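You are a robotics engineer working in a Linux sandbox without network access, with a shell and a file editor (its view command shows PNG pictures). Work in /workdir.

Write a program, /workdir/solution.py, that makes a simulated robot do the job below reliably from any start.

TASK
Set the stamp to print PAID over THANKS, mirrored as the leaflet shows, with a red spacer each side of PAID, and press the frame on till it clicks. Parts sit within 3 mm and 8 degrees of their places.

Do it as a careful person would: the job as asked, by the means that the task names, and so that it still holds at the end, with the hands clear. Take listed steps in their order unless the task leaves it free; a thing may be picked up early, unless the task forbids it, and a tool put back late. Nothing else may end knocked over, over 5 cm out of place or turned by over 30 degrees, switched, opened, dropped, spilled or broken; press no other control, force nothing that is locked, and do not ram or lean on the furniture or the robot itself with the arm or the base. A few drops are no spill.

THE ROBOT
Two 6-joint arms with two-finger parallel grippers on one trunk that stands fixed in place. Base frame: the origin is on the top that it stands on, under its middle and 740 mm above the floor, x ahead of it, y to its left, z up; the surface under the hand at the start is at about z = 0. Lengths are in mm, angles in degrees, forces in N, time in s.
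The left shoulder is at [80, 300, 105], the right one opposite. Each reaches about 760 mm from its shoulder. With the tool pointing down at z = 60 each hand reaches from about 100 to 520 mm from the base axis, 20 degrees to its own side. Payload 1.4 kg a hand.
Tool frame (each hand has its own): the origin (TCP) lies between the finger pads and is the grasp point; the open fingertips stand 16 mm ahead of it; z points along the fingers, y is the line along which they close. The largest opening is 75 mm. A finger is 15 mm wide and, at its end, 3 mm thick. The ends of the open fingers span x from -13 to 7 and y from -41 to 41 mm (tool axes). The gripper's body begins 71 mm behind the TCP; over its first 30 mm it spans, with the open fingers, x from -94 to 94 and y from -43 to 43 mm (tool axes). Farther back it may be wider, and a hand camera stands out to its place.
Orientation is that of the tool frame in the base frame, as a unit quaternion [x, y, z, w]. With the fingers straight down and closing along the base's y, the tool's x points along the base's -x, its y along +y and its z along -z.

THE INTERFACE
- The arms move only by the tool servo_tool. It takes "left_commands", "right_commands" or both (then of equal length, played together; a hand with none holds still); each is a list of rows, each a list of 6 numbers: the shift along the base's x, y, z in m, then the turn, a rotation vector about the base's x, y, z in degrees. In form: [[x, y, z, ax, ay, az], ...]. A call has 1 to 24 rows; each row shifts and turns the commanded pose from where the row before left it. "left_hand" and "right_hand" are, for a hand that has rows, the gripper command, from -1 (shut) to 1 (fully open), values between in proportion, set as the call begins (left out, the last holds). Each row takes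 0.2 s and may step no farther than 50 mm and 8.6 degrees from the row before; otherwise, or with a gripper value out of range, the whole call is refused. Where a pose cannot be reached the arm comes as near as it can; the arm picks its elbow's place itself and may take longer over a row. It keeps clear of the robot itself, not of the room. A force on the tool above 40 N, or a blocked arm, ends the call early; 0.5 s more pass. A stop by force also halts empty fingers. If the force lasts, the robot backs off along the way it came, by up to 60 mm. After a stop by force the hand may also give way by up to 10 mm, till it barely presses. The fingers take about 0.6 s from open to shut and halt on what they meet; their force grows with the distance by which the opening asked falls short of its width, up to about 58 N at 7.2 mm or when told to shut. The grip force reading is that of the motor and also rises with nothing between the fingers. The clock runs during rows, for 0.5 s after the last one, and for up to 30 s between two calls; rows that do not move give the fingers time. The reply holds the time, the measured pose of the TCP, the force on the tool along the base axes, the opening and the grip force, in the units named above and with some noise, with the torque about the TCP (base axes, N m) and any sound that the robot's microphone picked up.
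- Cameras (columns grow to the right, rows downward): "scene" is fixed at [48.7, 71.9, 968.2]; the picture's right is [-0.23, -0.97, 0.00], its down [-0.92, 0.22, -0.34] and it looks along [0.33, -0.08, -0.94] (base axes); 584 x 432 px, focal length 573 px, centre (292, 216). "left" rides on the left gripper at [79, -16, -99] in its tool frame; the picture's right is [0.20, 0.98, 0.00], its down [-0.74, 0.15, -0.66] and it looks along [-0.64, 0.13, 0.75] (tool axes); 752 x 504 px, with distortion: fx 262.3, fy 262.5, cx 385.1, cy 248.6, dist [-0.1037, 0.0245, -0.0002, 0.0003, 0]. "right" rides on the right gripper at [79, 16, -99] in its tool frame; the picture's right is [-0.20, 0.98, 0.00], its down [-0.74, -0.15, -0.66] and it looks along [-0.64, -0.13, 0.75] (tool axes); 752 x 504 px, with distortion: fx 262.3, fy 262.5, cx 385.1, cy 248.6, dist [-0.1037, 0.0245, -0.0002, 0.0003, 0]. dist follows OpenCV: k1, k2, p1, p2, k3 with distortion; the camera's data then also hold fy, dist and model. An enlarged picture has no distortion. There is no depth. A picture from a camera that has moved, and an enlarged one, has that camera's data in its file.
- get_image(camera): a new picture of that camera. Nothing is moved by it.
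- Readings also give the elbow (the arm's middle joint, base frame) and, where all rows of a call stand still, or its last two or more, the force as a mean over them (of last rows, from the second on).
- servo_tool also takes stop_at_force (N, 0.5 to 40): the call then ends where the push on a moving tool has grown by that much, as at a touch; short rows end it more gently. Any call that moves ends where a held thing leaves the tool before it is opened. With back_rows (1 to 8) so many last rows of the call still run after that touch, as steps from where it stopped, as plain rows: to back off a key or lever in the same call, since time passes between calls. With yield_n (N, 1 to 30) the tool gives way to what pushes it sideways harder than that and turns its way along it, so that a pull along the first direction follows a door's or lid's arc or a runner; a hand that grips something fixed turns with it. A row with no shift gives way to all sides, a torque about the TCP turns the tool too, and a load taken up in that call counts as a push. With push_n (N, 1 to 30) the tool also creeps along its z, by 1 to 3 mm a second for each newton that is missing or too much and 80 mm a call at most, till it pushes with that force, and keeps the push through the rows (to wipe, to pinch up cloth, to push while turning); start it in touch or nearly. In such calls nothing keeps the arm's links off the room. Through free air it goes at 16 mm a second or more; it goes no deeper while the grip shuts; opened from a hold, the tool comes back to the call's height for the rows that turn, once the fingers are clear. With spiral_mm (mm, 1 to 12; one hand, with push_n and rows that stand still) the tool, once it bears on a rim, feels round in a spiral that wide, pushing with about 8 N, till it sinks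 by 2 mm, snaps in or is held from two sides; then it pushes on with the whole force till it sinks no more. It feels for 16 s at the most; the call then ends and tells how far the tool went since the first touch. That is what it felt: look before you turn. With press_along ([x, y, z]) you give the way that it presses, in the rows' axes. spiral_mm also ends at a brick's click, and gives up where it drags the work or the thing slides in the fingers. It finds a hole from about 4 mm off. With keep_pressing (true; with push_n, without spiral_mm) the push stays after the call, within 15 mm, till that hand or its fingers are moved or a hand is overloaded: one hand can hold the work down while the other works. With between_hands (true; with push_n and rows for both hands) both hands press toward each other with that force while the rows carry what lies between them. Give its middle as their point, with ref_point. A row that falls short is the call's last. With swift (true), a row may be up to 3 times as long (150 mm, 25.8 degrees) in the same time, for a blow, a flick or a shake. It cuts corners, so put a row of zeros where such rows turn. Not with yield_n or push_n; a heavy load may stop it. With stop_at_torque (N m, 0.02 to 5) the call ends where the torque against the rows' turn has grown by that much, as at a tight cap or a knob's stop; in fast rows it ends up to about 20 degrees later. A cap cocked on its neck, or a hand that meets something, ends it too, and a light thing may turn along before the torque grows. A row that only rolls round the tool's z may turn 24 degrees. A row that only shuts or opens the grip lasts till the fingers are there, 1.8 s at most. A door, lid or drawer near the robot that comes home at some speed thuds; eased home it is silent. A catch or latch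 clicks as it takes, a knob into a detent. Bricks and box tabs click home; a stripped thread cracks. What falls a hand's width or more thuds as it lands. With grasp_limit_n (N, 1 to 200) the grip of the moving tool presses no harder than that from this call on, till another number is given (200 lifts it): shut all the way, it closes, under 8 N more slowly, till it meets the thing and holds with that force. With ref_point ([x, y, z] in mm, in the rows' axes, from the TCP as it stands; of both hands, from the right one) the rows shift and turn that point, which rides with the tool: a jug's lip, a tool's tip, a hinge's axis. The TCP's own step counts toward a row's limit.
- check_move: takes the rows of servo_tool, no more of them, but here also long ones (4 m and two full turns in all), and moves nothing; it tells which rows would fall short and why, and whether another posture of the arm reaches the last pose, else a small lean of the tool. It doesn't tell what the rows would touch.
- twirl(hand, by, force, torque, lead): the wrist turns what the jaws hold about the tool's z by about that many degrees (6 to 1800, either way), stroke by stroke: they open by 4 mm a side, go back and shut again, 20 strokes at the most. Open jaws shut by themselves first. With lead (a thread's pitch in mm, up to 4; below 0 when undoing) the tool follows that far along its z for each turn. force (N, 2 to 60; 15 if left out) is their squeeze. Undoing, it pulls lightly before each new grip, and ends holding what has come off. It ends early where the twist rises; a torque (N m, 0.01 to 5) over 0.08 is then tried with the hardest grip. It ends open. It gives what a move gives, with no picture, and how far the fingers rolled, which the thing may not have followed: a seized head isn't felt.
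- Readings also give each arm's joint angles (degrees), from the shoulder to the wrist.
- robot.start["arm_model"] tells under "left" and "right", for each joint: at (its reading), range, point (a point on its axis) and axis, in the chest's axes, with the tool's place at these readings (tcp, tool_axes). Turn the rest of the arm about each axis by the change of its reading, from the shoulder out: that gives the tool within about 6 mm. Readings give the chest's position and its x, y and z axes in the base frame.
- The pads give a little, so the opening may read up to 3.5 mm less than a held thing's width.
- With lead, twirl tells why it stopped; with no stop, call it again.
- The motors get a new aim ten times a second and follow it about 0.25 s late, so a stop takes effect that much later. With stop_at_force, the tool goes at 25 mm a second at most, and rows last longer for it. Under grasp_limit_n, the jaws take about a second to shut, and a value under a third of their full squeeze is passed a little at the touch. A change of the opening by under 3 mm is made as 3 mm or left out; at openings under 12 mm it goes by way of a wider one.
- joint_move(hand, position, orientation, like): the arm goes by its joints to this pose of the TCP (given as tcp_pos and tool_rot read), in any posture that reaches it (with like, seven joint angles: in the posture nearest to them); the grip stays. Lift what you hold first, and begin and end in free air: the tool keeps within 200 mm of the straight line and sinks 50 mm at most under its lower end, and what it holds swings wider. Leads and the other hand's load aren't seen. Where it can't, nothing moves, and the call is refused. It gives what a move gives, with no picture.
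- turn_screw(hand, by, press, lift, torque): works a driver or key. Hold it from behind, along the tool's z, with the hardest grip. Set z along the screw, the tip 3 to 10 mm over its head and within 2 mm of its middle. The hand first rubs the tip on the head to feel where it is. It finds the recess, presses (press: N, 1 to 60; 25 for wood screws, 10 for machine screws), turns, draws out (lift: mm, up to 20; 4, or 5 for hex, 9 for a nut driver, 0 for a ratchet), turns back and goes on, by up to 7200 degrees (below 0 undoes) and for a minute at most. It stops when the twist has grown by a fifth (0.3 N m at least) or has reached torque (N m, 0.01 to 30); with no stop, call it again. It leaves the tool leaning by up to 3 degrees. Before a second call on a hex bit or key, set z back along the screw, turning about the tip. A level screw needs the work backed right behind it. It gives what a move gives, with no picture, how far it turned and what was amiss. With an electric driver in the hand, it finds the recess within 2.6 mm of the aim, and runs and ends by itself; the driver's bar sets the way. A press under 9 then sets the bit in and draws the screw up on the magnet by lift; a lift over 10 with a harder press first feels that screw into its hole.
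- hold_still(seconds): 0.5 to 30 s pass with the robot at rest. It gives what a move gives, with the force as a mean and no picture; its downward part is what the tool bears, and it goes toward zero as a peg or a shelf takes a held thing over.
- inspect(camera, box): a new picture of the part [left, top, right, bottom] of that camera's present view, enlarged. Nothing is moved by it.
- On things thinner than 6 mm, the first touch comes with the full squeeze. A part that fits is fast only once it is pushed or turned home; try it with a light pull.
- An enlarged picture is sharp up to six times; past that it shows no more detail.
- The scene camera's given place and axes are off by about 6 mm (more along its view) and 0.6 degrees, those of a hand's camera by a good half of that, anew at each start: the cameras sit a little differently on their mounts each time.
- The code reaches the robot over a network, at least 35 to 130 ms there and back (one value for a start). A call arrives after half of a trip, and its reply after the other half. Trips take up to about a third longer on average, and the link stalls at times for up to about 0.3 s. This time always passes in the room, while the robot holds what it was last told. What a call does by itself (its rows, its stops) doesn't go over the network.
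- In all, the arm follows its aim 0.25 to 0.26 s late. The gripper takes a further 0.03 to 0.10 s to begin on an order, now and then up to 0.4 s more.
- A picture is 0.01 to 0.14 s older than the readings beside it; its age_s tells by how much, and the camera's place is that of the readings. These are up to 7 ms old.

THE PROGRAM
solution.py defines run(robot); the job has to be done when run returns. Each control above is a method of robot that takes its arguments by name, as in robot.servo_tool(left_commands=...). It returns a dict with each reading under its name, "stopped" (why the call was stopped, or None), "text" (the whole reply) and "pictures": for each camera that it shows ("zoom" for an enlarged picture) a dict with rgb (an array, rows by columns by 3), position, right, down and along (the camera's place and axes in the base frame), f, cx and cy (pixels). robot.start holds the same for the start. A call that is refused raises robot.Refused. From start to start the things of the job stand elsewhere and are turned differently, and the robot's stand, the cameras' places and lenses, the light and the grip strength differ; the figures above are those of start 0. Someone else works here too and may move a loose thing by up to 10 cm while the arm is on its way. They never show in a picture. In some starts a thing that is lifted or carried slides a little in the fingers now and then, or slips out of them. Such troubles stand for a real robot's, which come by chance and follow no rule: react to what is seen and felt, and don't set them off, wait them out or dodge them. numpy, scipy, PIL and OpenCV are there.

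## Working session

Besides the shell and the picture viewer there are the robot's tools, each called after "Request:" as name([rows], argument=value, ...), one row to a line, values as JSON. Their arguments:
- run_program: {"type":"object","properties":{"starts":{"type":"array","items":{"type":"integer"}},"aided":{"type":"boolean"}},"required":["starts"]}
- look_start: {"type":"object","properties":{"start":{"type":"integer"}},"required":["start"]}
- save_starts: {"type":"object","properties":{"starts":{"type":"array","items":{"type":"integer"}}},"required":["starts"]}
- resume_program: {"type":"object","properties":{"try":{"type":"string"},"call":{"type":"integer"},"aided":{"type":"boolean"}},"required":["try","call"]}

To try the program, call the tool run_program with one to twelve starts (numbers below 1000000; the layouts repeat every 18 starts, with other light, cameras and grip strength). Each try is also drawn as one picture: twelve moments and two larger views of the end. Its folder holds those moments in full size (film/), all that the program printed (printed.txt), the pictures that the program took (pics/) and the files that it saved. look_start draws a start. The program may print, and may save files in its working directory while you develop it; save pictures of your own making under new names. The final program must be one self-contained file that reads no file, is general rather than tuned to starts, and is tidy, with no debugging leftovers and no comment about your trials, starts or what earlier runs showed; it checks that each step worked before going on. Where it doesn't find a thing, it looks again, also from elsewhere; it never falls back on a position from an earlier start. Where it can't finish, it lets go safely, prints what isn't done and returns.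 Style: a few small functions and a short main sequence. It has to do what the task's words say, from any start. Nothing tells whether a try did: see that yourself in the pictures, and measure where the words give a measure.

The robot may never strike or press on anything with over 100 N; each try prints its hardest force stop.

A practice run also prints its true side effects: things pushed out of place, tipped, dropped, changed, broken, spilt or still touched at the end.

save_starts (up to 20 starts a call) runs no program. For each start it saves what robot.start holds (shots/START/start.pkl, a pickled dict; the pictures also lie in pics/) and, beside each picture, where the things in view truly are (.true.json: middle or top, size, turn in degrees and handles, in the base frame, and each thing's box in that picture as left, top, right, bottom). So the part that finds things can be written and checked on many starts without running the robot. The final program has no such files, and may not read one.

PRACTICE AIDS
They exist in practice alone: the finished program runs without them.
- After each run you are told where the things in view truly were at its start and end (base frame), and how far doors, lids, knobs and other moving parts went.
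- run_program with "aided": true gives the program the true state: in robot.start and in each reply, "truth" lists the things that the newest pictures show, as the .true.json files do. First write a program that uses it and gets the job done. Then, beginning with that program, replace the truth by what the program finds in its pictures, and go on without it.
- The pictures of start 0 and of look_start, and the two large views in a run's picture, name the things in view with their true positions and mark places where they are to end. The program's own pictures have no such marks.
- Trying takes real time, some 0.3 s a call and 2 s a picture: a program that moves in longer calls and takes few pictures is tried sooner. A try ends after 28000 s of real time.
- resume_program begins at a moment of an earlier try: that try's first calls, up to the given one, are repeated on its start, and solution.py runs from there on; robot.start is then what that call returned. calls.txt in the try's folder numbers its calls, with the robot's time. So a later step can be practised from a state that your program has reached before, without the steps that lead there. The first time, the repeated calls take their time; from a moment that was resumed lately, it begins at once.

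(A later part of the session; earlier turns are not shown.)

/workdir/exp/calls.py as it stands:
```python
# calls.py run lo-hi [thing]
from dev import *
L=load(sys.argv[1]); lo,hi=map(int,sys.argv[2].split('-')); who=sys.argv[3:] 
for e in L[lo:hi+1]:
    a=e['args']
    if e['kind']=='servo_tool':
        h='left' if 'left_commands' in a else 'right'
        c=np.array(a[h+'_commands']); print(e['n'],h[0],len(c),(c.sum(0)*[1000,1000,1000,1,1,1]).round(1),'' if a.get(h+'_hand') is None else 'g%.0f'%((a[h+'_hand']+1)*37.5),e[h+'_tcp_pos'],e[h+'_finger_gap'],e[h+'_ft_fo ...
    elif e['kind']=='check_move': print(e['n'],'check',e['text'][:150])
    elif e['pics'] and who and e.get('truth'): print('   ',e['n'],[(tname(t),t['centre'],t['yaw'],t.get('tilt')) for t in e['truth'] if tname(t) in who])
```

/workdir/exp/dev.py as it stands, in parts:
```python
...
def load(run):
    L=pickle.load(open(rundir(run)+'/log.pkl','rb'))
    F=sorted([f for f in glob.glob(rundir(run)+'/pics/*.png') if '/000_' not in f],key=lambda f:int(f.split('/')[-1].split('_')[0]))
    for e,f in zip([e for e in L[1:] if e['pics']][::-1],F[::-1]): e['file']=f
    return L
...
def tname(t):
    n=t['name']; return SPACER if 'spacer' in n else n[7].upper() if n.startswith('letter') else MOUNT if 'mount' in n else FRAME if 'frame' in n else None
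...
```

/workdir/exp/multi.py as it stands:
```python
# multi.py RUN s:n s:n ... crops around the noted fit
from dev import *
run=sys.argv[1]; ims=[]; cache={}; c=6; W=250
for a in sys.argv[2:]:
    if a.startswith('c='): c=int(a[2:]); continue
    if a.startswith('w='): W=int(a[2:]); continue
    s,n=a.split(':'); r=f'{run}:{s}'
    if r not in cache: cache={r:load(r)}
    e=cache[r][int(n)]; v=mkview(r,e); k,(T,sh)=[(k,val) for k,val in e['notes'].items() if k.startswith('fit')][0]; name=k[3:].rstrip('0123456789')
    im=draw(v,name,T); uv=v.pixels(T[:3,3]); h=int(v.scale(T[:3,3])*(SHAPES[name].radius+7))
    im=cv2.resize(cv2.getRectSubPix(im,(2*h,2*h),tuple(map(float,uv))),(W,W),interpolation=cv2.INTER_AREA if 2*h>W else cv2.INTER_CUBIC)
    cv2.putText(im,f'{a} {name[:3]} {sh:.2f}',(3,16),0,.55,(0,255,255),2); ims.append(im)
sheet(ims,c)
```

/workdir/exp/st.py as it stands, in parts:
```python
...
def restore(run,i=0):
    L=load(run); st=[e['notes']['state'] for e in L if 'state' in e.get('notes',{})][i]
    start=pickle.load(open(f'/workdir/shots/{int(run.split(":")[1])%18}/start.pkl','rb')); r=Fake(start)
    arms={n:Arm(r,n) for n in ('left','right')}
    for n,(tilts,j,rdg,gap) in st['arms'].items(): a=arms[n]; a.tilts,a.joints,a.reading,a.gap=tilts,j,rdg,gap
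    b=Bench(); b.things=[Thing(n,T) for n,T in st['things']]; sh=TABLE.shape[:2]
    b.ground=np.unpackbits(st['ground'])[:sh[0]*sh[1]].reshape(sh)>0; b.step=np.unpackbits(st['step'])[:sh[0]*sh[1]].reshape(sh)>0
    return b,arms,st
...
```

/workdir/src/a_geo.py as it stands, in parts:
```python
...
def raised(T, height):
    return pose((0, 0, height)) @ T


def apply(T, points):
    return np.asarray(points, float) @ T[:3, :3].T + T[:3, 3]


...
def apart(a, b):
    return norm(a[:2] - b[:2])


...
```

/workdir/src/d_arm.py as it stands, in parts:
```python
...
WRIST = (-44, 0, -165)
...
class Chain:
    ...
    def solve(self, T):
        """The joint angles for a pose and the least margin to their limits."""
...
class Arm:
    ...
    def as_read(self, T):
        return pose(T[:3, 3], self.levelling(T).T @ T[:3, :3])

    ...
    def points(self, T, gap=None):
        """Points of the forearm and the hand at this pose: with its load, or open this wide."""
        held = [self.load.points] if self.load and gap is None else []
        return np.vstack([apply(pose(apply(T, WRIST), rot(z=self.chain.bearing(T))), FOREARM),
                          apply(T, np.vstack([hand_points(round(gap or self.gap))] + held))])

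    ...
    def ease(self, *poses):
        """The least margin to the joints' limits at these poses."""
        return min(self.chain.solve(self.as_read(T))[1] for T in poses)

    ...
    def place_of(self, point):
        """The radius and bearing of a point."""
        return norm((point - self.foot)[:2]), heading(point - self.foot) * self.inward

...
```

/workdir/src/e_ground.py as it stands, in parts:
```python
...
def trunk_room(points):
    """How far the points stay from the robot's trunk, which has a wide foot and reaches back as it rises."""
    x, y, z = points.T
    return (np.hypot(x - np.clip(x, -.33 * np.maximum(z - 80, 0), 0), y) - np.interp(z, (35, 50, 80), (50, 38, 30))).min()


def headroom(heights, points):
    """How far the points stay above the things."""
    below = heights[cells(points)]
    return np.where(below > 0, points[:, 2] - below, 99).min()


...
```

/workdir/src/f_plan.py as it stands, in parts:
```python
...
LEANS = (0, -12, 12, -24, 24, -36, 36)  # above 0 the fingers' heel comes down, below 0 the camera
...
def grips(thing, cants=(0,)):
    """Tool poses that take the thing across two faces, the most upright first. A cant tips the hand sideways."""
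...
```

```bash
cd /workdir/exp; cat > t17.py <<'E'
from st import *
b,arms,st=restore('23:15'); thing=b.things[st['thing']]; arm=arms[st['arm']]; left=arms['left']
print(thing.name,thing.T, arm.place_of(thing.place))
print([(t.name,t.place.round().tolist()) for t in b.things])
heights=b.heights(3,thing)
for cants in ((0,),(15,-15),(30,-30)):
  for (lean,cant,axis,sense),g in zip([k for k in product(LEANS,cants,(1,0,2),(1,-1)) if abs(thing.T[2,k[2]])<.5],grips(thing,cants)):
    pts=arm.points(raised(g,-thing.foot),28)
    e=arm.ease(g,raised(g,38))
    if e>-5: print(lean,cant,axis,sense,'head %.0f trunk %.0f ease %.0f'%(headroom(heights,pts),trunk_room(pts),e),'cam %.0f wrist %.0f'%tuple(arm.place_of(p)[0] for p in apply(g, [arm.camera[:3, 3], WRIST])), arm.chain.solve(arm.as_read(g))[0].round())
E
python t17.py; python calls.py 23:15 280-325 | cut -c1-220
```

```text
D [[   0.98   -0.21   -0.     34.87]
 [   0.21    0.98   -0.   -170.76]
 [   0.      0.      1.     14.76]
 [   0.      0.      0.      1.  ]] (np.float64(131.76224380260848), np.float64(100.99426295229307))
[('I', [297.0, -258.0, 11.0]), ('E', [304.0, -82.0, 22.0]), ('A', [305.0, -15.0, 23.0]), ('unread block', [191.0, -30.0, 13.0]), ('unread block', [379.0, 50.0, 13.0]), ('L', [365.0, -124.0, 25.0]), ('N', [425.0, -19.0, 22.0]), ('H', [467.0, -69.0, 22.0]), ('frame', [508.0, -160.0, 14.0]), ('A', [422.0, -221.0, 26.0]), ('spacer', [334.0, -142.0, 22.0]), ('K', [230.0, 20.0, 24.0]), (None, [-26.0, -41.0, 16.0]), ('mount', [344.0, 145.0, 34.0]), (None, [3.0, 15.0, 16.0]), ('D', [35.0, -171.0, 15.0])]
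0 0 1 1 head 99 trunk 72 ease 18 cam 165 wrist 141 [ 79. -27. 147.  60.  88.  67.]
0 0 1 -1 head 99 trunk 71 ease 17 cam 139 wrist 139 [118. -28. 147.  61.  88. -73.]
0 0 0 -1 head 99 trunk 27 ease 22 cam 58 wrist 179 [ 99. -17. 141.  56.  88.  -2.]
-12 0 1 1 head 99 trunk 73 ease 16 cam 174 wrist 132 [ 94. -31. 147.  63. 100.  82.]
-12 0 1 -1 head 99 trunk 73 ease 15 cam 152 wrist 132 [103. -31. 147.  64.  76. -89.]
-12 0 0 -1 head 99 trunk 64 ease 26 cam 39 wrist 142 [ 99. -32. 148.  52.  87.  -3.]
12 0 1 1 head 99 trunk 99 ease 17 cam 155 wrist 157 [ 67. -19. 146.  60.  78.  54.]
12 0 1 -1 head 99 trunk 81 ease 17 cam 127 wrist 155 [132. -20. 145.  61.  98. -60.]
12 0 0 -1 head 99 trunk -10 ease 16 cam 83 wrist 216 [100.  -3. 133.  62.  88.  -2.]
-24 0 1 1 head 99 trunk 69 ease 12 cam 183 wrist 134 [110. -29. 146.  67. 112.  99.]
-24 0 1 -1 head 99 trunk 68 ease 10 cam 162 wrist 135 [  87.  -27.  146.   68.   65. -106.]
-24 0 0 -1 head 99 trunk 85 ease 21 cam 25 wrist 106 [ 98. -48. 154.  50.  86.  -3.]
24 0 1 1 head 99 trunk 100 ease 16 cam 149 wrist 177 [ 58.  -7. 143.  62.  71.  43.]
24 0 1 -1 head 99 trunk 101 ease 16 cam 119 wrist 175 [141.  -9. 143.  62. 106. -48.]
24 0 0 -1 head 34 trunk -26 ease 10 cam 111 wrist 248 [100.  10. 126.  69.  89.  -2.]
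-36 0 1 1 head 99 trunk 75 ease 1 cam 191 wrist 145 [125. -20. 144.  72. 121. 117.]
-36 0 0 -1 head 99 trunk 109 ease 15 cam 15 wrist 68 [ 95. -67. 160.  51.  85.  -4.]
36 0 1 1 head 99 trunk 103 ease 14 cam 148 wrist 197 [ 53.   5. 140.  64.  66.  34.]
36 0 1 -1 head 99 trunk 103 ease 14 cam 116 wrist 194 [148.   3. 140.  64. 112. -39.]
36 0 0 -1 head 0 trunk -29 ease 4 cam 139 wrist 276 [101.  22. 119.  75.  89.  -2.]
0 15 1 1 head 99 trunk 27 ease 12 cam 191 wrist 185 [ 85. -10. 138.  66.  92.  73.]
0 15 1 -1 head 99 trunk 107 ease 20 cam 116 wrist 96 [127. -47. 155.  58.  94. -65.]
0 15 0 -1 head 99 trunk 25 ease 21 cam 71 wrist 185 [114. -14. 140.  57. 103.  13.]
0 -15 1 1 head 99 trunk 107 ease 19 cam 138 wrist 98 [ 68. -46. 156.  57.  80.  58.]
0 -15 1 -1 head 99 trunk 25 ease 11 cam 165 wrist 184 [114. -10. 138.  67.  85. -78.]
0 -15 0 -1 head 99 trunk 26 ease 20 cam 59 wrist 186 [ 85. -13. 140.  58.  74. -18.]
-12 15 1 1 head 99 trunk 25 ease 10 cam 196 wrist 180 [ 96. -12. 138.  68. 101.  84.]
-12 15 1 -1 head 99 trunk 107 ease 19 cam 134 wrist 84 [104. -52. 155.  61.  77. -88.]
-12 15 0 -1 head 99 trunk 61 ease 25 cam 53 wrist 150 [118. -28. 147.  54. 105.  13.]
-12 -15 1 1 head 99 trunk 107 ease 19 cam 153 wrist 84 [ 89. -53. 156.  60.  97.  78.]
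-12 -15 1 -1 head 99 trunk 25 ease 9 cam 172 wrist 180 [103. -12. 137.  70.  76. -90.]
-12 -15 0 -1 head 99 trunk 62 ease 24 cam 38 wrist 151 [ 80. -27. 147.  54.  70. -19.]
12 15 1 1 head 99 trunk 56 ease 12 cam 186 wrist 195 [ 74.  -5. 137.  67.  84.  63.]
12 15 1 -1 head 99 trunk 107 ease 21 cam 98 wrist 120 [142. -34. 153.  57. 107. -48.]
12 15 0 -1 head 99 trunk -12 ease 15 cam 94 wrist 219 [111.  -1. 133.  63. 100.  12.]
12 -15 1 1 head 99 trunk 106 ease 21 cam 123 wrist 123 [ 55. -31. 154.  56.  69.  42.]
12 -15 1 -1 head 99 trunk 37 ease 11 cam 158 wrist 193 [125.  -6. 137.  67.  93. -68.]
12 -15 0 -1 head 99 trunk -6 ease 15 cam 85 wrist 220 [ 89.  -0. 132.  64.  77. -17.]
-24 15 1 1 head 99 trunk 22 ease 7 cam 199 wrist 181 [108. -11. 137.  71. 110.  96.]
-24 15 1 -1 head 99 trunk 106 ease 3 cam 149 wrist 89 [  79.  -45.  154.   68.   60. -115.]
-24 15 0 -1 head 99 trunk 85 ease 22 cam 38 wrist 115 [123. -43. 153.  51. 110.  15.]
-24 -15 1 1 head 99 trunk 106 ease 14 cam 168 wrist 87 [115. -48. 154.  65. 115. 104.]
-24 -15 1 -1 head 99 trunk 22 ease 5 cam 177 wrist 182 [  91.  -10.  137.   73.   67. -102.]
-24 -15 0 -1 head 99 trunk 85 ease 22 cam 21 wrist 117 [ 74. -41. 153.  52.  64. -21.]
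24 15 1 1 head 99 trunk 73 ease 11 cam 183 wrist 207 [ 66.   3. 136.  68.  77.  53.]
24 15 1 -1 head 99 trunk 106 ease 19 cam 85 wrist 148 [151. -18. 150.  58. 114. -36.]
24 15 0 1 head 99 trunk 95 ease -0 cam 162 wrist 43 [ 26. -55. 165.  79.  61. 105.]
24 15 0 -1 head 27 trunk -29 ease 9 cam 120 wrist 251 [109.  11. 125.  70.  99.  12.]
24 -15 1 1 head 99 trunk 106 ease 19 cam 114 wrist 151 [ 48. -15. 150.  57.  62.  30.]
24 -15 1 -1 head 99 trunk 67 ease 10 cam 154 wrist 205 [135.   1. 136.  68. 100. -58.]
24 -15 0 1 head 99 trunk 95 ease -4 cam 155 wrist 39 [ 163.  -61.  164.   79.  116. -122.]
24 -15 0 -1 head 44 trunk -23 ease 9 cam 112 wrist 252 [ 92.  12. 125.  70.  79. -16.]
-36 15 1 1 head 99 trunk 30 ease 3 cam 201 wrist 187 [120.  -6. 136.  76. 118. 109.]
-36 15 0 -1 head 99 trunk 109 ease 16 cam 27 wrist 80 [131. -59. 159.  52. 116.  18.]
-36 -15 1 -1 head 99 trunk 42 ease 1 cam 181 wrist 189 [  80.   -4.  135.   77.   61. -115.]
-36 -15 0 -1 head 99 trunk 108 ease 16 cam 7 wrist 83 [ 63. -56. 159.  54.  56. -26.]
36 15 1 1 head 99 trunk 69 ease 9 cam 183 wrist 219 [ 59.  12. 134.  69.  72.  45.]
36 15 1 -1 head 99 trunk 105 ease 17 cam 81 wrist 175 [155.  -2. 146.  60. 119. -26.]
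36 15 0 -1 head -10 trunk -29 ease 3 cam 147 wrist 278 [107.  23. 118.  76.  97.  12.]
36 -15 1 1 head 99 trunk 105 ease 17 cam 112 wrist 178 [ 45.   1. 145.  60.  58.  20.]
36 -15 1 -1 head 99 trunk 69 ease 9 cam 152 wrist 216 [142.  11. 134.  70. 107. -50.]
36 -15 0 -1 head 7 trunk -29 ease 3 cam 140 wrist 278 [ 94.  23. 118.  77.  81. -16.]
0 30 1 1 head 99 trunk -5 ease 4 cam 216 wrist 227 [ 88.   6. 129.  74.  95.  77.]
0 30 1 -1 head 99 trunk 108 ease 13 cam 98 wrist 61 [145. -64. 162.  60. 108. -50.]
0 30 0 -1 head 99 trunk 36 ease 17 cam 89 wrist 200 [127.  -5. 138.  61. 115.  28.]
0 -30 1 1 head 99 trunk 108 ease 12 cam 114 wrist 65 [ 47. -61. 163.  60.  64.  40.]
0 -30 1 -1 head 99 trunk -17 ease 4 cam 192 wrist 227 [112.   6. 129.  75.  83. -82.]
0 -30 0 -1 head 99 trunk 47 ease 16 cam 73 wrist 201 [ 73.  -4. 137.  62.  62. -33.]
-12 30 1 1 head 99 trunk -19 ease 3 cam 215 wrist 225 [ 97.   5. 128.  76. 102.  85.]
-12 30 1 -1 head 99 trunk 108 ease 11 cam 120 wrist 40 [107. -77. 162.  64.  79. -85.]
-12 30 0 -1 head 99 trunk 65 ease 21 cam 70 wrist 169 [133. -16. 144.  57. 120.  29.]
-12 -30 1 1 head 99 trunk 108 ease 10 cam 134 wrist 41 [ 76. -78. 163.  63.  87.  69.]
-12 -30 1 -1 head 99 trunk -19 ease 2 cam 193 wrist 225 [103.   5. 128.  77.  76. -90.]
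-12 -30 0 -1 head 99 trunk 65 ease 19 cam 52 wrist 171 [ 66. -14. 144.  58.  57. -35.]
12 30 1 1 head 99 trunk 18 ease 5 cam 215 wrist 232 [ 79.   9. 129.  74.  88.  69.]
12 30 1 -1 head 99 trunk 108 ease 14 cam 75 wrist 95 [159. -42. 160.  56. 120. -31.]
12 30 0 1 head 99 trunk 73 ease 4 cam 198 wrist 98 [ 38. -27. 157.  72.  64. 114.]
12 30 0 -1 head 99 trunk -1 ease 12 cam 112 wrist 230 [121.   6. 130.  67. 111.  27.]
12 -30 1 1 head 99 trunk 108 ease 15 cam 94 wrist 99 [ 38. -38. 160.  56.  56.  24.]
12 -30 1 -1 head 99 trunk -1 ease 4 cam 189 wrist 230 [122.   9. 129.  75.  90. -74.]
12 -30 0 1 head 99 trunk 73 ease -4 cam 188 wrist 94 [ 159.  -30.  157.   73.  114. -122.]
12 -30 0 -1 head 99 trunk 23 ease 11 cam 98 wrist 232 [ 79.   7. 130.  68.  66. -32.]
-24 30 1 1 head 99 trunk -21 ease 1 cam 213 wrist 225 [107.   6. 128.  78. 110.  94.]
-24 30 0 -1 head 99 trunk 87 ease 23 cam 53 wrist 139 [141. -28. 151.  55. 126.  31.]
-24 -30 1 1 head 99 trunk 108 ease -0 cam 154 wrist 46 [128. -67. 161.  70. 123. 118.]
-24 -30 1 -1 head 99 trunk -21 ease -1 cam 192 wrist 226 [ 93.   6. 128.  79.  69. -99.]
-24 -30 0 -1 head 99 trunk 87 ease 21 cam 33 wrist 141 [ 58. -25. 150.  56.  50. -38.]
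24 30 1 1 head 99 trunk 38 ease 4 cam 214 wrist 237 [ 71.  14. 128.  75.  82.  62.]
24 30 1 -1 head 99 trunk 106 ease 10 cam 56 wrist 129 [163. -21. 156.  55. 125. -19.]
24 30 0 1 head 99 trunk 100 ease 2 cam 175 wrist 76 [ 20. -28. 163.  72.  60.  97.]
24 30 0 -1 head 25 trunk -22 ease 7 cam 135 wrist 258 [117.  17. 123.  73. 108.  26.]
24 -30 1 1 head 99 trunk 106 ease 19 cam 80 wrist 133 [ 36. -17. 156.  55.  52.  13.]
24 -30 1 -1 head 99 trunk 35 ease 4 cam 187 wrist 234 [130.  13. 128.  75.  96. -67.]
24 -30 0 1 head 99 trunk 100 ease -4 cam 162 wrist 72 [ 177.  -34.  163.   74.  119. -106.]
24 -30 0 -1 head 99 trunk -6 ease 6 cam 123 wrist 259 [ 84.  18. 123.  74.  70. -31.]
-36 30 1 1 head 99 trunk -11 ease -2 cam 209 wrist 227 [117.   9. 127.  81. 116. 103.]
-36 30 0 -1 head 99 trunk 109 ease 18 cam 37 wrist 109 [151. -38. 157.  55. 133.  37.]
-36 -30 1 -1 head 99 trunk 10 ease -4 cam 191 wrist 228 [  84.   10.  127.   83.   63. -109.]
-36 -30 0 -1 head 99 trunk 109 ease 18 cam 15 wrist 112 [ 46. -34. 157.  57.  42. -46.]
36 30 1 1 head 96 trunk 31 ease 3 cam 214 wrist 241 [ 64.  21. 128.  76.  76.  55.]
36 30 1 -1 head 99 trunk 105 ease 9 cam 50 wrist 160 [164.  -2. 150.  57. 127. -10.]
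36 30 0 1 head 99 trunk 121 ease 1 cam 151 wrist 63 [ -3. -20. 168.  71.  61.  74.]
36 30 0 -1 head -20 trunk -30 ease 1 cam 160 wrist 282 [113.  27. 117.  79. 105.  26.]
36 -30 1 1 head 99 trunk 105 ease 19 cam 77 wrist 164 [ 37.   1. 149.  57.  50.   4.]
36 -30 1 -1 head 99 trunk 31 ease 3 cam 187 wrist 238 [138.  19. 128.  76. 102. -60.]
36 -30 0 -1 head 16 trunk -28 ease 0 cam 150 wrist 283 [ 89.  28. 116.  80.  73. -31.]
280 check right hand would fall short: row 16, 17, 18, 19, 20, 21, 22, 23 (row 16: the arm would meet the robot's body; short by 4.0 mm and 6.0 degrees; no clea
281 check right hand would fall short: row 14, 15 (row 14: the arm would meet the robot's body; short by 15.0 mm and 0.0 degrees; no clear posture reaches the l
282 check right hand would fall short: row 4, 5, 6, 7, 8, 9, 10, 11 (row 4: the arm would meet the robot's body; short by 4.0 mm and 4.0 degrees; no clear postu
283 check right hand would fall short: row 7, 8, 9, 10, 11, 12, 13 (row 7: the arm would meet the robot's body; short by 7.0 mm and 7.0 degrees; no clear postur
284 check right hand would fall short: row 5, 6, 7, 8, 9, 10 (row 5: the arm would meet the robot's body; short by 3.0 mm and 3.0 degrees; no clear posture reac
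285 check right hand would fall short: row 15, 16 (row 15: the arm would meet the robot's body; short by 16.0 mm and 0.0 degrees; no clear posture reaches the l
286 check right hand would fall short: row 12 (row 12: the arm would meet the robot's body; short by 14.0 mm and 0.0 degrees; no clear posture reaches the last 
287 check right hand would fall short: row 23, 24 (row 23: the arm would meet the robot's body; short by 13.0 mm and 0.0 degrees; no clear posture reaches the l
288 check right hand would fall short: row 15, 16 (row 15: the arm would meet the robot's body; short by 13.0 mm and 0.0 degrees; no clear posture reaches the l
289 check right hand would fall short: row 15, 16, 17, 18 (row 15: the arm would meet the robot's body; short by 7.0 mm and 4.0 degrees; no clear posture reache
290 check right hand would fall short: row 23, 24 (row 23: the arm would meet the robot's body; short by 11.0 mm and 0.0 degrees; no clear posture reaches the l
291 check right hand would fall short: row 23, 24 (row 23: the arm would meet the robot's body; short by 17.0 mm and 0.0 degrees; no clear posture reaches the l
292 check right hand would fall short: row 16, 17, 18, 19, 20, 21, 22, 23, 24 (row 16: the arm would meet the robot's body; short by 3.0 mm and 4.0 degrees; no 
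293 check every row is in reach
294 r 24 [ 226.8 -113.8   15.6   12.    10.1 -143.1]  [223.1, -274.3, 126.3] 74.9 [-1.2, -1.2, -1.8]  
295 r 12 [ 39.7 -78.9   0.    4.2  17.5 -23.7]  [262.0, -354.6, 125.4] 74.9 [-0.4, -0.6, -0.8]  
296 check every row is in reach
297 l 12 [ 105.6 -222.2  -16.4   -0.4   -1.2  -43.6] g75 [369.7, 132.7, 109.0] 74.9 [-1.1, 1.1, -0.3]  
300 check every row is in reach
301 l 5 [15.3  4.7 -9.4 -1.3  1.6 12.8] g75 [383.4, 136.4, 100.9] 74.9 [-0.7, 0.3, -0.3]  
303 check every row is in reach
304 l 22 [-287.2 -252.3   -9.3  -15.9   -3.8 -121.1] g75 [96.7, -115.3, 92.0] 74.9 [-0.4, 0.5, 0.5]  
307 check every row is in reach
308 check every row is in reach
309 check left hand would fall short: row 6, 7 (row 6: the arm would meet the robot's body; short by 19.0 mm and 0.0 degrees; no clear posture reaches the last 
310 check every row is in reach
311 check left hand would fall short: row 7, 8 (row 7: the arm would meet the robot's body; short by 10.0 mm and 0.0 degrees; no clear posture reaches the last 
312 check every row is in reach
313 check every row is in reach
314 l 14 [-52.9 -48.  -16.7   7.   16.4  60. ] g26 [45.9, -164.1, 75.7] 25.9 [0.1, 0.9, -0.1]  
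316 l 2 [ -5.5  -3.1 -13.7   1.3  -1.    0.4]  [39.9, -167.0, 63.1] 25.9 [0.7, 2.4, 0.0]  
318 l 2 [  0.1   0.2 -17.6  -0.2  -0.4  -0.6]  [39.3, -168.2, 56.0] 25.9 [0.4, 1.0, 0.1]  
320 l 2 [  0.8   1.4 -17.3   0.    0.1  -0.6]  [39.3, -168.2, 56.0] 25.9 [-0.1, -0.5, 1.1]  
321 l 1 [  1.5   1.8 -17.6   0.    0.2  -0.6]  [39.2, -168.2, 56.0] 25.9 [0.3, 0.4, 0.1]  
322 l 5 [0. 0. 0. 0. 0. 0.] g0 [39.2, -168.1, 55.6] 0.0 [-0.1, 0.6, 0.9]  
323 l 3 [ 0.  0. 55.  0.  0. -0.]  [40.3, -167.7, 108.8] 0.0 [-0.7, 3.6, -0.7]  
324 check every row is in reach
325 l 18 [331.1 300.3   1.1  17.7  -4.6  46.9] g75 [370.2, 130.0, 105.8] 74.4 [1.1, -0.4, 0.3]  
```

```bash
cd /workdir/exp; cat x_probe2.py | head -40; python calls.py 23:15 236-280 D | cut -c1-260; ls ../shots/15/pics
```

```text
def run(robot):
    import pickle, re
    arm = Arm(robot, "right"); out = []
    def probe(tag, goal, back):
        first = pose(back) @ goal
        if not arm.reaches(first): return
        way = arm.path(first); way = [way[i] for i in np.unique(np.linspace(0, len(way) - 1, 5).round().astype(int))]
        k = len(way) - 1
        way += [pose(np.array(back) * s) @ goal for s in np.linspace(1, 0, 21)[1:]]
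        text = robot.check_move(right_commands=rows(way).tolist())["text"]
        out.append((tag, way, k, text))
    for bearing in (0, 100):
        arm.play(rows(arm.path(arm.polar(260 if bearing == 0 else 190, min(bearing, 75), 110))))
        for roll, lean, side, z in product((0, 30, -30, 60, -60, 90, -90), (-45, -30, -15, 0, 15), (0, 25, -25), (28,)):
            goal = pose(arm.foot) @ turn(z=bearing) @ pose((70, 0, z)) @ turn(y=-lean) @ turn(x=side) @ turn(z=roll) @ DOWN
            probe((bearing, roll, lean, side, z), goal, rot(z=bearing) @ [160 if bearing == 0 else 110, 0, 0])
    for name, p, yaw, hub in (("S", (33, -160), 42, (190, 70)), ("D", (130, -335), 53, (230, -25))):
        arm.play(rows(arm.path(arm.polar(*hub, 110))))
        for k, lean, side in product(range(4), range(-48, 49, 12), (0, -15, 15, -30, 30)):
            goal = pose((*p, 16)) @ turn(z=yaw + 90 * k) @ DOWN @ turn(x=side) @ turn(y=lean) @ pose(-TIP)
            if arm.reaches(goal) and arm.points(goal, 28)[:, 2].min() > 1:
                probe((name, k, lean, side), goal, unit(goal[:3, 3] * [1, 1, 0] - arm.foot) * 30 + [0, 0, 50])
    pickle.dump(out, open("probe.pkl", "wb"))
236 l 12 [-118.2  221.8   24.6    0.9   -0.9   30.3]  [265.3, 353.2, 126.4] 74.9 [0.0, -0.6, 0.1]  
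237 check every row is in reach
238 r 24 [-222.2  218.7   -1.    -2.9  -16.1  112. ] g75 [41.5, -136.3, 125.5] 74.9 [0.6, -1.1, -1.0]  
239 r 12 [-44.1 -24.6 -15.  -12.6 -11.8  55. ] g75 [-3.5, -161.4, 109.7] 74.9 [-0.3, -0.6, -0.2]  
    240 [('D', [40.0, -162.0, 13.0], 15.0, 0)]
    241 [('D', [40.0, -162.0, 13.0], 15.0, 0)]
    242 [('D', [40.0, -162.0, 13.0], 15.0, 0)]
    243 [('D', [40.0, -162.0, 13.0], 15.0, 0)]
244 check right hand would fall short: row 18, 19, 20, 21 (row 18: the arm would meet the robot's body; short by 4.0 mm and 5.0 degrees; no clear posture reache
245 check right hand would fall short: row 8, 9, 10 (row 8: the arm would meet the robot's body; short by 6.0 mm and 5.0 degrees; no clear posture reaches the l
246 check right hand would fall short: row 9, 10, 11 (row 9: the arm would meet the robot's body; short by 6.0 mm and 2.0 degrees; no clear posture reaches the 
247 check right hand would fall short: row 20, 21, 22 (row 20: the arm would meet the robot's body; short by 6.0 mm and 6.0 degrees; no clear posture reaches th
248 check right hand would fall short: row 12, 13, 14 (row 12: the arm would meet the robot's body; short by 5.0 mm and 1.0 degrees; no clear posture reaches th
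249 check right hand would fall short: row 6, 7, 8, 9, 10 (row 6: the arm would meet the robot's body; short by 3.0 mm and 2.0 degrees; no clear posture reaches
250 check right hand would fall short: row 18, 19, 20, 21, 22 (row 18: the arm would meet the robot's body; short by 4.0 mm and 8.0 degrees; no clear posture re
251 check right hand would fall short: row 6, 7, 8 (row 6: the arm would meet the robot's body; short by 8.0 mm and 7.0 degrees; no clear posture reaches the la
252 check right hand would fall short: row 22, 23, 24 (row 22: the arm would meet the robot's body; short by 4.0 mm and 5.0 degrees; no clear posture reaches th
253 check right hand would fall short: row 15, 16, 17 (row 15: the arm would meet the robot's body; short by 3.0 mm and 2.0 degrees; no clear posture reaches th
254 check right hand would fall short: row 4, 5, 6, 7, 8, 9 (row 4: the arm would meet the robot's body; short by 6.0 mm and 6.0 degrees; no clear posture reach
255 check right hand would fall short: row 18, 19, 20, 21, 22, 23 (row 18: the arm would meet the robot's body; short by 4.0 mm and 8.0 degrees; no clear postur
256 check right hand would fall short: row 6, 7, 8, 9 (row 6: the arm would meet the robot's body; short by 3.0 mm and 4.0 degrees; no clear posture reaches the
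257 check right hand would fall short: row 4, 5, 6, 7, 8, 9, 10 (row 4: the arm would meet the robot's body; short by 7.0 mm and 7.0 degrees; no clear posture r
258 check right hand would fall short: row 6, 7, 8, 9, 10 (row 6: the arm would meet the robot's body; short by 2.0 mm and 3.0 degrees; no clear posture reaches
259 check right hand would fall short: row 22, 23, 24 (row 22: the arm would meet the robot's body; short by 7.0 mm and 6.0 degrees; no clear posture reaches th
260 check right hand would fall short: row 22, 23 (row 22: the arm would meet the robot's body; short by 15.0 mm and 0.0 degrees; no clear posture reaches the l
261 check right hand would fall short: row 5, 6, 7, 8 (row 5: the arm would meet the robot's body; short by 8.0 mm and 6.0 degrees; no clear posture reaches the
262 check right hand would fall short: row 15, 16, 17, 18, 19, 20, 21 (row 15: the arm would meet the robot's body; short by 4.0 mm and 7.0 degrees; no clear po
263 check right hand would fall short: row 12, 13 (row 12: the arm would meet the robot's body; short by 15.0 mm and 0.0 degrees; no clear posture reaches the l
264 check right hand would fall short: row 13, 14, 15 (row 13: the arm would meet the robot's body; short by 10.0 mm and 4.0 degrees; no clear posture reaches t
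265 check right hand would fall short: row 23, 24 (row 23: the arm would meet the robot's body; short by 13.0 mm and 0.0 degrees; no clear posture reaches the l
266 check right hand would fall short: row 8, 9, 10, 11, 12 (row 8: the arm would meet the robot's body; short by 5.0 mm and 5.0 degrees; no clear posture reach
267 check right hand would fall short: row 7, 8, 9, 10, 11 (row 7: the arm would meet the robot's body; short by 6.0 mm and 4.0 degrees; no clear posture reache
268 check right hand would fall short: row 15, 16, 17, 18, 19, 20, 21, 22 (row 15: the arm would meet the robot's body; short by 3.0 mm and 4.0 degrees; no clea
269 check right hand would fall short: row 13, 14 (row 13: the arm would meet the robot's body; short by 14.0 mm and 0.0 degrees; no clear posture reaches the l
270 check right hand would fall short: row 9, 10, 11, 12, 13, 14 (row 9: the arm would meet the robot's body; short by 3.0 mm and 1.0 degrees; no clear posture 
271 check right hand would fall short: row 23, 24 (row 23: the arm would meet the robot's body; short by 16.0 mm and 0.0 degrees; no clear posture reaches the l
272 check right hand would fall short: row 5, 6, 7, 8 (row 5: the arm would meet the robot's body; short by 8.0 mm and 6.0 degrees; no clear posture reaches the
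273 check right hand would fall short: row 16, 17, 18, 19, 20, 21, 22 (row 16: the arm would meet the robot's body; short by 4.0 mm and 7.0 degrees; no clear po
274 check right hand would fall short: row 13, 14 (row 13: the arm would meet the robot's body; short by 15.0 mm and 0.0 degrees; no clear posture reaches the l
275 check right hand would fall short: row 5, 6, 7, 8, 9, 10 (row 5: the arm would meet the robot's body; short by 7.0 mm and 7.0 degrees; no clear posture reac
276 check right hand would fall short: row 17, 18, 19, 20, 21, 22, 23, 24 (row 17: the arm would meet the robot's body; short by 4.0 mm and 6.0 degrees; no clea
277 check right hand would fall short: row 6, 7, 8, 9, 10, 11 (row 6: the arm would meet the robot's body; short by 5.0 mm and 4.0 degrees; no clear posture rea
278 check right hand would fall short: row 23, 24 (row 23: the arm would meet the robot's body; short by 17.0 mm and 0.0 degrees; no clear posture reaches the l
279 check right hand would fall short: row 5, 6, 7, 8, 9 (row 5: the arm would meet the robot's body; short by 4.0 mm and 4.0 degrees; no clear posture reaches 
280 check right hand would fall short: row 16, 17, 18, 19, 20, 21, 22, 23 (row 16: the arm would meet the robot's body; short by 4.0 mm and 6.0 degrees; no clea
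000_left.json
000_left.png
000_left.true.json
000_right.json
000_right.png
000_right.true.json
000_scene.json
000_scene.png
000_scene.true.json
```

View /workdir/shots/15/pics/000_scene.png

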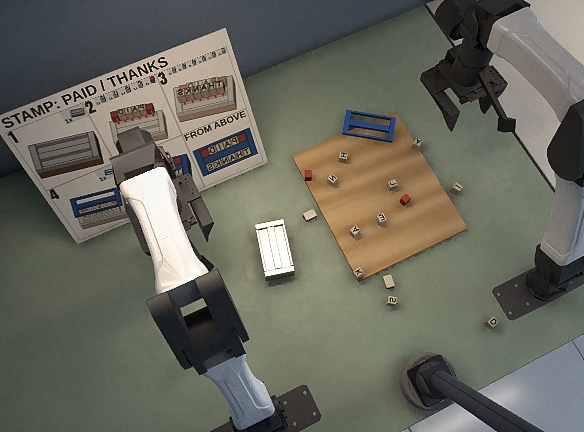

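```bash
cd /workdir; ls runs/023_start15 runs/023_start15/film | head -40; find runs -name probe.pkl; cat exp/lay.py | head -20
```

```text
runs/023_start15:
calls.txt
dbg.txt
film
film.png
log.pkl
pics
printed.txt
solution.py

runs/023_start15/film:
00_0s.png
01_47s.png
02_83s.png
03_138s.png
04_193s.png
05_302s.png
06_421s.png
07_610s.png
08_715s.png
09_885s.png
10_1033s.png
11_1220s.png
runs/020_start9/probe.pkl
import pickle,json,glob,numpy as np
for s in range(18):
    T={}
    for c in('left','scene','right'):
        for t in json.load(open(f'shots/{s}/pics/000_{c}.true.json'))['things']:
            T[(t['name'],tuple(t['centre']))]=t
    for d in glob.glob(f'runs/*_start{s}/log.pkl'):
        for e in pickle.load(open(d,'rb')):
            for t in e.get('truth',[]) or []:
                k=[k for k in T if k[0]==t['name'] and np.linalg.norm(np.array(k[1])-t['centre'])<8]
                if not k: T[(t['name'],tuple(t['centre']))]=t
    def nm(n): return n.replace('letter ','').replace(' block','').replace('blank spacer','_').replace('stamp mount','MT').replace('type frame','FR').replace('type board','BD')[:4].upper()
    print(s,' '.join(f"{nm(k[0])}({k[1][0]:.0f},{k[1][1]:.0f}{'*' if t['tilt']>45 and 'leaf' not in k[0] else ''}{',%d'%t['yaw'] if len(nm(k[0]))>1 else ''})" for k,t in sorted(T.items())))
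```

```bash
cd /workdir/exp; awk '$1>780 && $1<1000' ../runs/023_start23/dbg.txt | grep -v find | cut -c1-330; python calls.py 23:23 806-840 K H | cut -c1-200; awk '$1>325 && $1<352' ../runs/023_start22/dbg.txt | cut -c1-150;  awk '$1>1245 && $1<1268' ../runs/023_start8/dbg.txt | cut -c1-150
```

```text
783 load  -0.4   0.6  -0.6   0.7   0.1  -0.0 | True
789 load   0.0   0.5   0.8  -0.5   0.0  -0.0 | True
815 take left K 142.4 -75.2  36.7 | 1.0
820 follow failed K 0.52
820 SETBACK the K is not where it was
837 SETBACK the K is not where it was
927 things H[307, -155, 22] L[215, -89, 21] E[158, -25, 21] frame[327, -28, 14] K[150, -108, 23] A[247, -20, 22] T[83, 50, 26] None[61, -84, 16] None[23, -80, 16] N[254, 331, 16] mount[219, 184, 33]
931 take right K 149.1 -91.6  22.8 | 1.0
944 load   4.0  -0.4  -3.8   0.0   1.6   0.0 | True
950 load  -0.3  -0.1   0.4   0.0  -0.0  -0.0 | True
974 take left K 136.8 -68.5  41.5 | 1.0
981 follow failed K 0.63
981 SETBACK the K is not where it was
996 SETBACK the K is not where it was
806 check every row is in reach
807 l 24 [-106.5 -475.8  -12.9   -8.2   -2.   -91.9] g75 [157.0, -121.2, 115.5] 74.9 [-0.4, 1.2, -0.1]  
    808 [('H', [308.0, -164.0, 21.0], 159.0, 0), ('K', [148.0, -94.0, 21.0], -176.0, 0)]
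    809 [('H', [308.0, -164.0, 21.0], 159.0, 0), ('K', [148.0, -94.0, 21.0], -176.0, 0)]
    810 [('H', [308.0, -164.0, 21.0], 159.0, 0), ('K', [148.0, -94.0, 21.0], -176.0, 0)]
    811 [('H', [308.0, -164.0, 21.0], 159.0, 0), ('K', [148.0, -94.0, 21.0], -176.0, 0)]
    812 [('H', [308.0, -164.0, 21.0], 159.0, 0), ('K', [148.0, -94.0, 21.0], -176.0, 0)]
    813 [('H', [308.0, -164.0, 21.0], 159.0, 0), ('K', [148.0, -94.0, 21.0], -176.0, 0)]
    814 [('H', [308.0, -164.0, 21.0], 159.0, 0), ('K', [148.0, -94.0, 21.0], -176.0, 0)]
    815 [('H', [308.0, -164.0, 21.0], 159.0, 0), ('K', [148.0, -94.0, 21.0], -176.0, 0)]
816 check every row is in reach
817 check every row is in reach
818 check every row is in reach
819 l 19 [-16.7  46.  -22.6 -24.3 -17.3 -96.6] g27 [140.7, -73.9, 88.7] 26.8 [-0.4, -0.1, 0.9]  
    820 [('H', [308.0, -164.0, 21.0], 159.0, 0), ('K', [148.0, -94.0, 21.0], -176.0, 0)]
821 check every row is in reach
822 l 22 [100.  237.5  21.6  25.9  15.4 137.5] g75 [239.5, 162.9, 111.3] 74.9 [-0.7, 0.4, -1.1]  
    823 [('H', [308.0, -164.0, 21.0], 159.0, 0), ('K', [148.0, -94.0, 21.0], -176.0, 0)]
    824 [('H', [308.0, -164.0, 21.0], 159.0, 0), ('K', [148.0, -94.0, 21.0], -176.0, 0)]
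    825 [('H', [308.0, -164.0, 21.0], 159.0, 0), ('K', [148.0, -94.0, 21.0], -176.0, 0)]
    826 [('H', [308.0, -164.0, 21.0], 159.0, 0), ('K', [148.0, -94.0, 21.0], -176.0, 0)]
827 check every row is in reach
828 l 5 [ 13.8   4.9 -11.3  -0.7   0.4  14.4] g75 [253.3, 169.0, 100.8] 74.9 [-0.6, 0.4, 0.5]  
    829 [('H', [308.0, -164.0, 21.0], 159.0, 0), ('K', [148.0, -94.0, 21.0], -176.0, 0)]
830 check every row is in reach
831 l 16 [-104.2 -273.9    9.6  -14.5   -9.5  -53. ] g75 [150.3, -103.3, 110.6] 74.9 [-0.2, 1.7, -0.5]  
    832 [('H', [308.0, -164.0, 21.0], 159.0, 0), ('K', [148.0, -94.0, 21.0], -176.0, 0)]
    833 [('H', [308.0, -164.0, 21.0], 159.0, 0), ('K', [148.0, -94.0, 21.0], -176.0, 0)]
    834 [('H', [308.0, -164.0, 21.0], 159.0, 0), ('K', [148.0, -94.0, 21.0], -176.0, 0)]
    835 [('H', [308.0, -164.0, 21.0], 159.0, 0), ('K', [148.0, -94.0, 21.0], -176.0, 0)]
    836 [('H', [308.0, -164.0, 21.0], 159.0, 0), ('K', [148.0, -94.0, 21.0], -176.0, 0)]
    837 [('H', [308.0, -164.0, 21.0], 159.0, 0), ('K', [148.0, -94.0, 21.0], -176.0, 0)]
838 check every row is in reach
839 l 13 [ 90.6 268.3  -0.2  15.3   7.3  39.2] g75 [241.1, 161.5, 109.2] 74.9 [0.8, -0.6, -0.7]  
    840 [('H', [308.0, -164.0, 21.0], 159.0, 0), ('K', [148.0, -94.0, 21.0], -176.0, 0)]
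337 follow failed D 0.6
337 load  -0.4  -0.2   0.5   0.1   0.0   0.0 | False
342 follow failed D 0.6
342 load  -0.8   0.9   0.1   0.3  -0.0  -0.1 | False
345 align   0.5   2.6  -1.5  -0.3   0.6   0.1 |   0.1   0.6   0.3 |
347 align  -0.2   2.0  12.4   0.8   0.3  -0.0 |   1.5  -2.8   8.3 |
347 SETBACK the D is held up above its place
1256 follow failed N 0.42
1256 load   0.2  -0.3  -0.1   0.0  -0.1   0.0 | False
1260 follow failed N 0.52
1260 load   0.1   0.7   0.1   0.1   0.1  -0.0 | False
1263 align   0.5   0.7  -1.9  -0.1  -0.7  -0.0 |   2.4  -0.8   0.8 |
1265 align   1.2   0.8  10.3  -0.2  -0.8   0.3 |   1.5  -0.6   6.5 |
1265 SETBACK the N is held up above its place
```

```bash
cd /workdir/exp; cat > t18.py <<'E'
from dev import *
for d in sorted(glob.glob('/workdir/runs/023*')):
    L=pickle.load(open(d+'/log.pkl','rb')); R={}
    for e in L:
        nt=e.get('notes',{})
        if 'spot' not in nt: continue
        k,(T,sh)=[(k,v) for k,v in nt.items() if k.startswith('fit')][0]; name=k[3:].rstrip('0123456789')
        tr=[t for t in e['truth'] if tname(t)==name and apart(np.array(t['centre']),T[:3,3])<35]
        if sh and tr:
            foot=np.array([60,300 if nt['arm']=='left' else -300]); r=apart(nt['tool'][:3,3],foot)
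            R.setdefault((nt['arm'][0],int(np.digitize(r,[230,340]))),[]).append(T[2,3]-tr[0]['centre'][2])
    print(d[-7:],' '.join('%s%d %4.0f(%3.0f..%3.0f)'%(*k,np.median(v),min(v),max(v)) for k,v in sorted(R.items())))
E
python t18.py; python multi.py 23 23:815 23:820 23:974 23:981 22:337 22:342 8:1256 8:1260 c=4 w=300
```

```text
start15 l0    2( -1.. 16) l1    3( -4.. 18) l2   16( -3.. 17) r0    3( -2.. 14) r1    2(-18.. 14) r2    1( -4..  9)
start19 l1   19( 18.. 19) l2   18(  4.. 19) r0    7(  5..  8) r1    4( -9.. 24) r2   -8(-17..  5)
start20 l0    9( -0.. 19) l1   11(-13.. 19) l2   18(-14.. 18) r0    3(  1..  3) r1    1( -1..  8) r2    3( -1.. 19)
start21 l1    2(-11.. 14) l2   16( 15.. 16) r0    2(  1..  9) r1   -0( -4.. 18) r2    5( -0.. 19)
start22 l0    6(  1.. 20) l1    6(-21.. 20) l2   15(  1.. 16) r0    3( -2..  7) r1    1( -3.. 10) r2    3( -8.. 11)
start23 l0   13( -5.. 21) l1    3(-10.. 16) l2    8(  3.. 13) r0    2( -2..  8) r1    1( -4.. 13) r2    0( -3..  6)
start25 l0    4( -4.. 17) l1    6(  0.. 19) l2   17( 16.. 18) r0   -3(-19..  7) r1    1(-11.. 11) r2    4(-18.. 14)
start27 l0    6( -9.. 24) l1   15(  0.. 18) l2    6(  3.. 11) r0    2( -2..  4) r1    2( -4.. 16) r2    1( -4.. 10)
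start30 l0   14( -1.. 30) l1    5( -2.. 16) l2    4(-11..  8) r0   -7( -9.. 12) r1    3( -1..  6) r2    0( -6.. 15)
start35 l0    6(  0.. 11) l1    5( -0.. 19) l2   15(  2.. 17) r0    4(  1.. 12) r1    2(-28.. 27) r2    0(-14.. 18)
_start6 l0   16( 16.. 16) l1   17(  4.. 18) r0    1( -5..  4) r1    0( -3..  6) r2    8(  4.. 18)
_start8 l0    3( -1.. 18) l1   11( -0.. 20) l2    7( -5.. 20) r0    5( -2..  9) r1    3( -1..  9) r2    1( -3.. 22)
```

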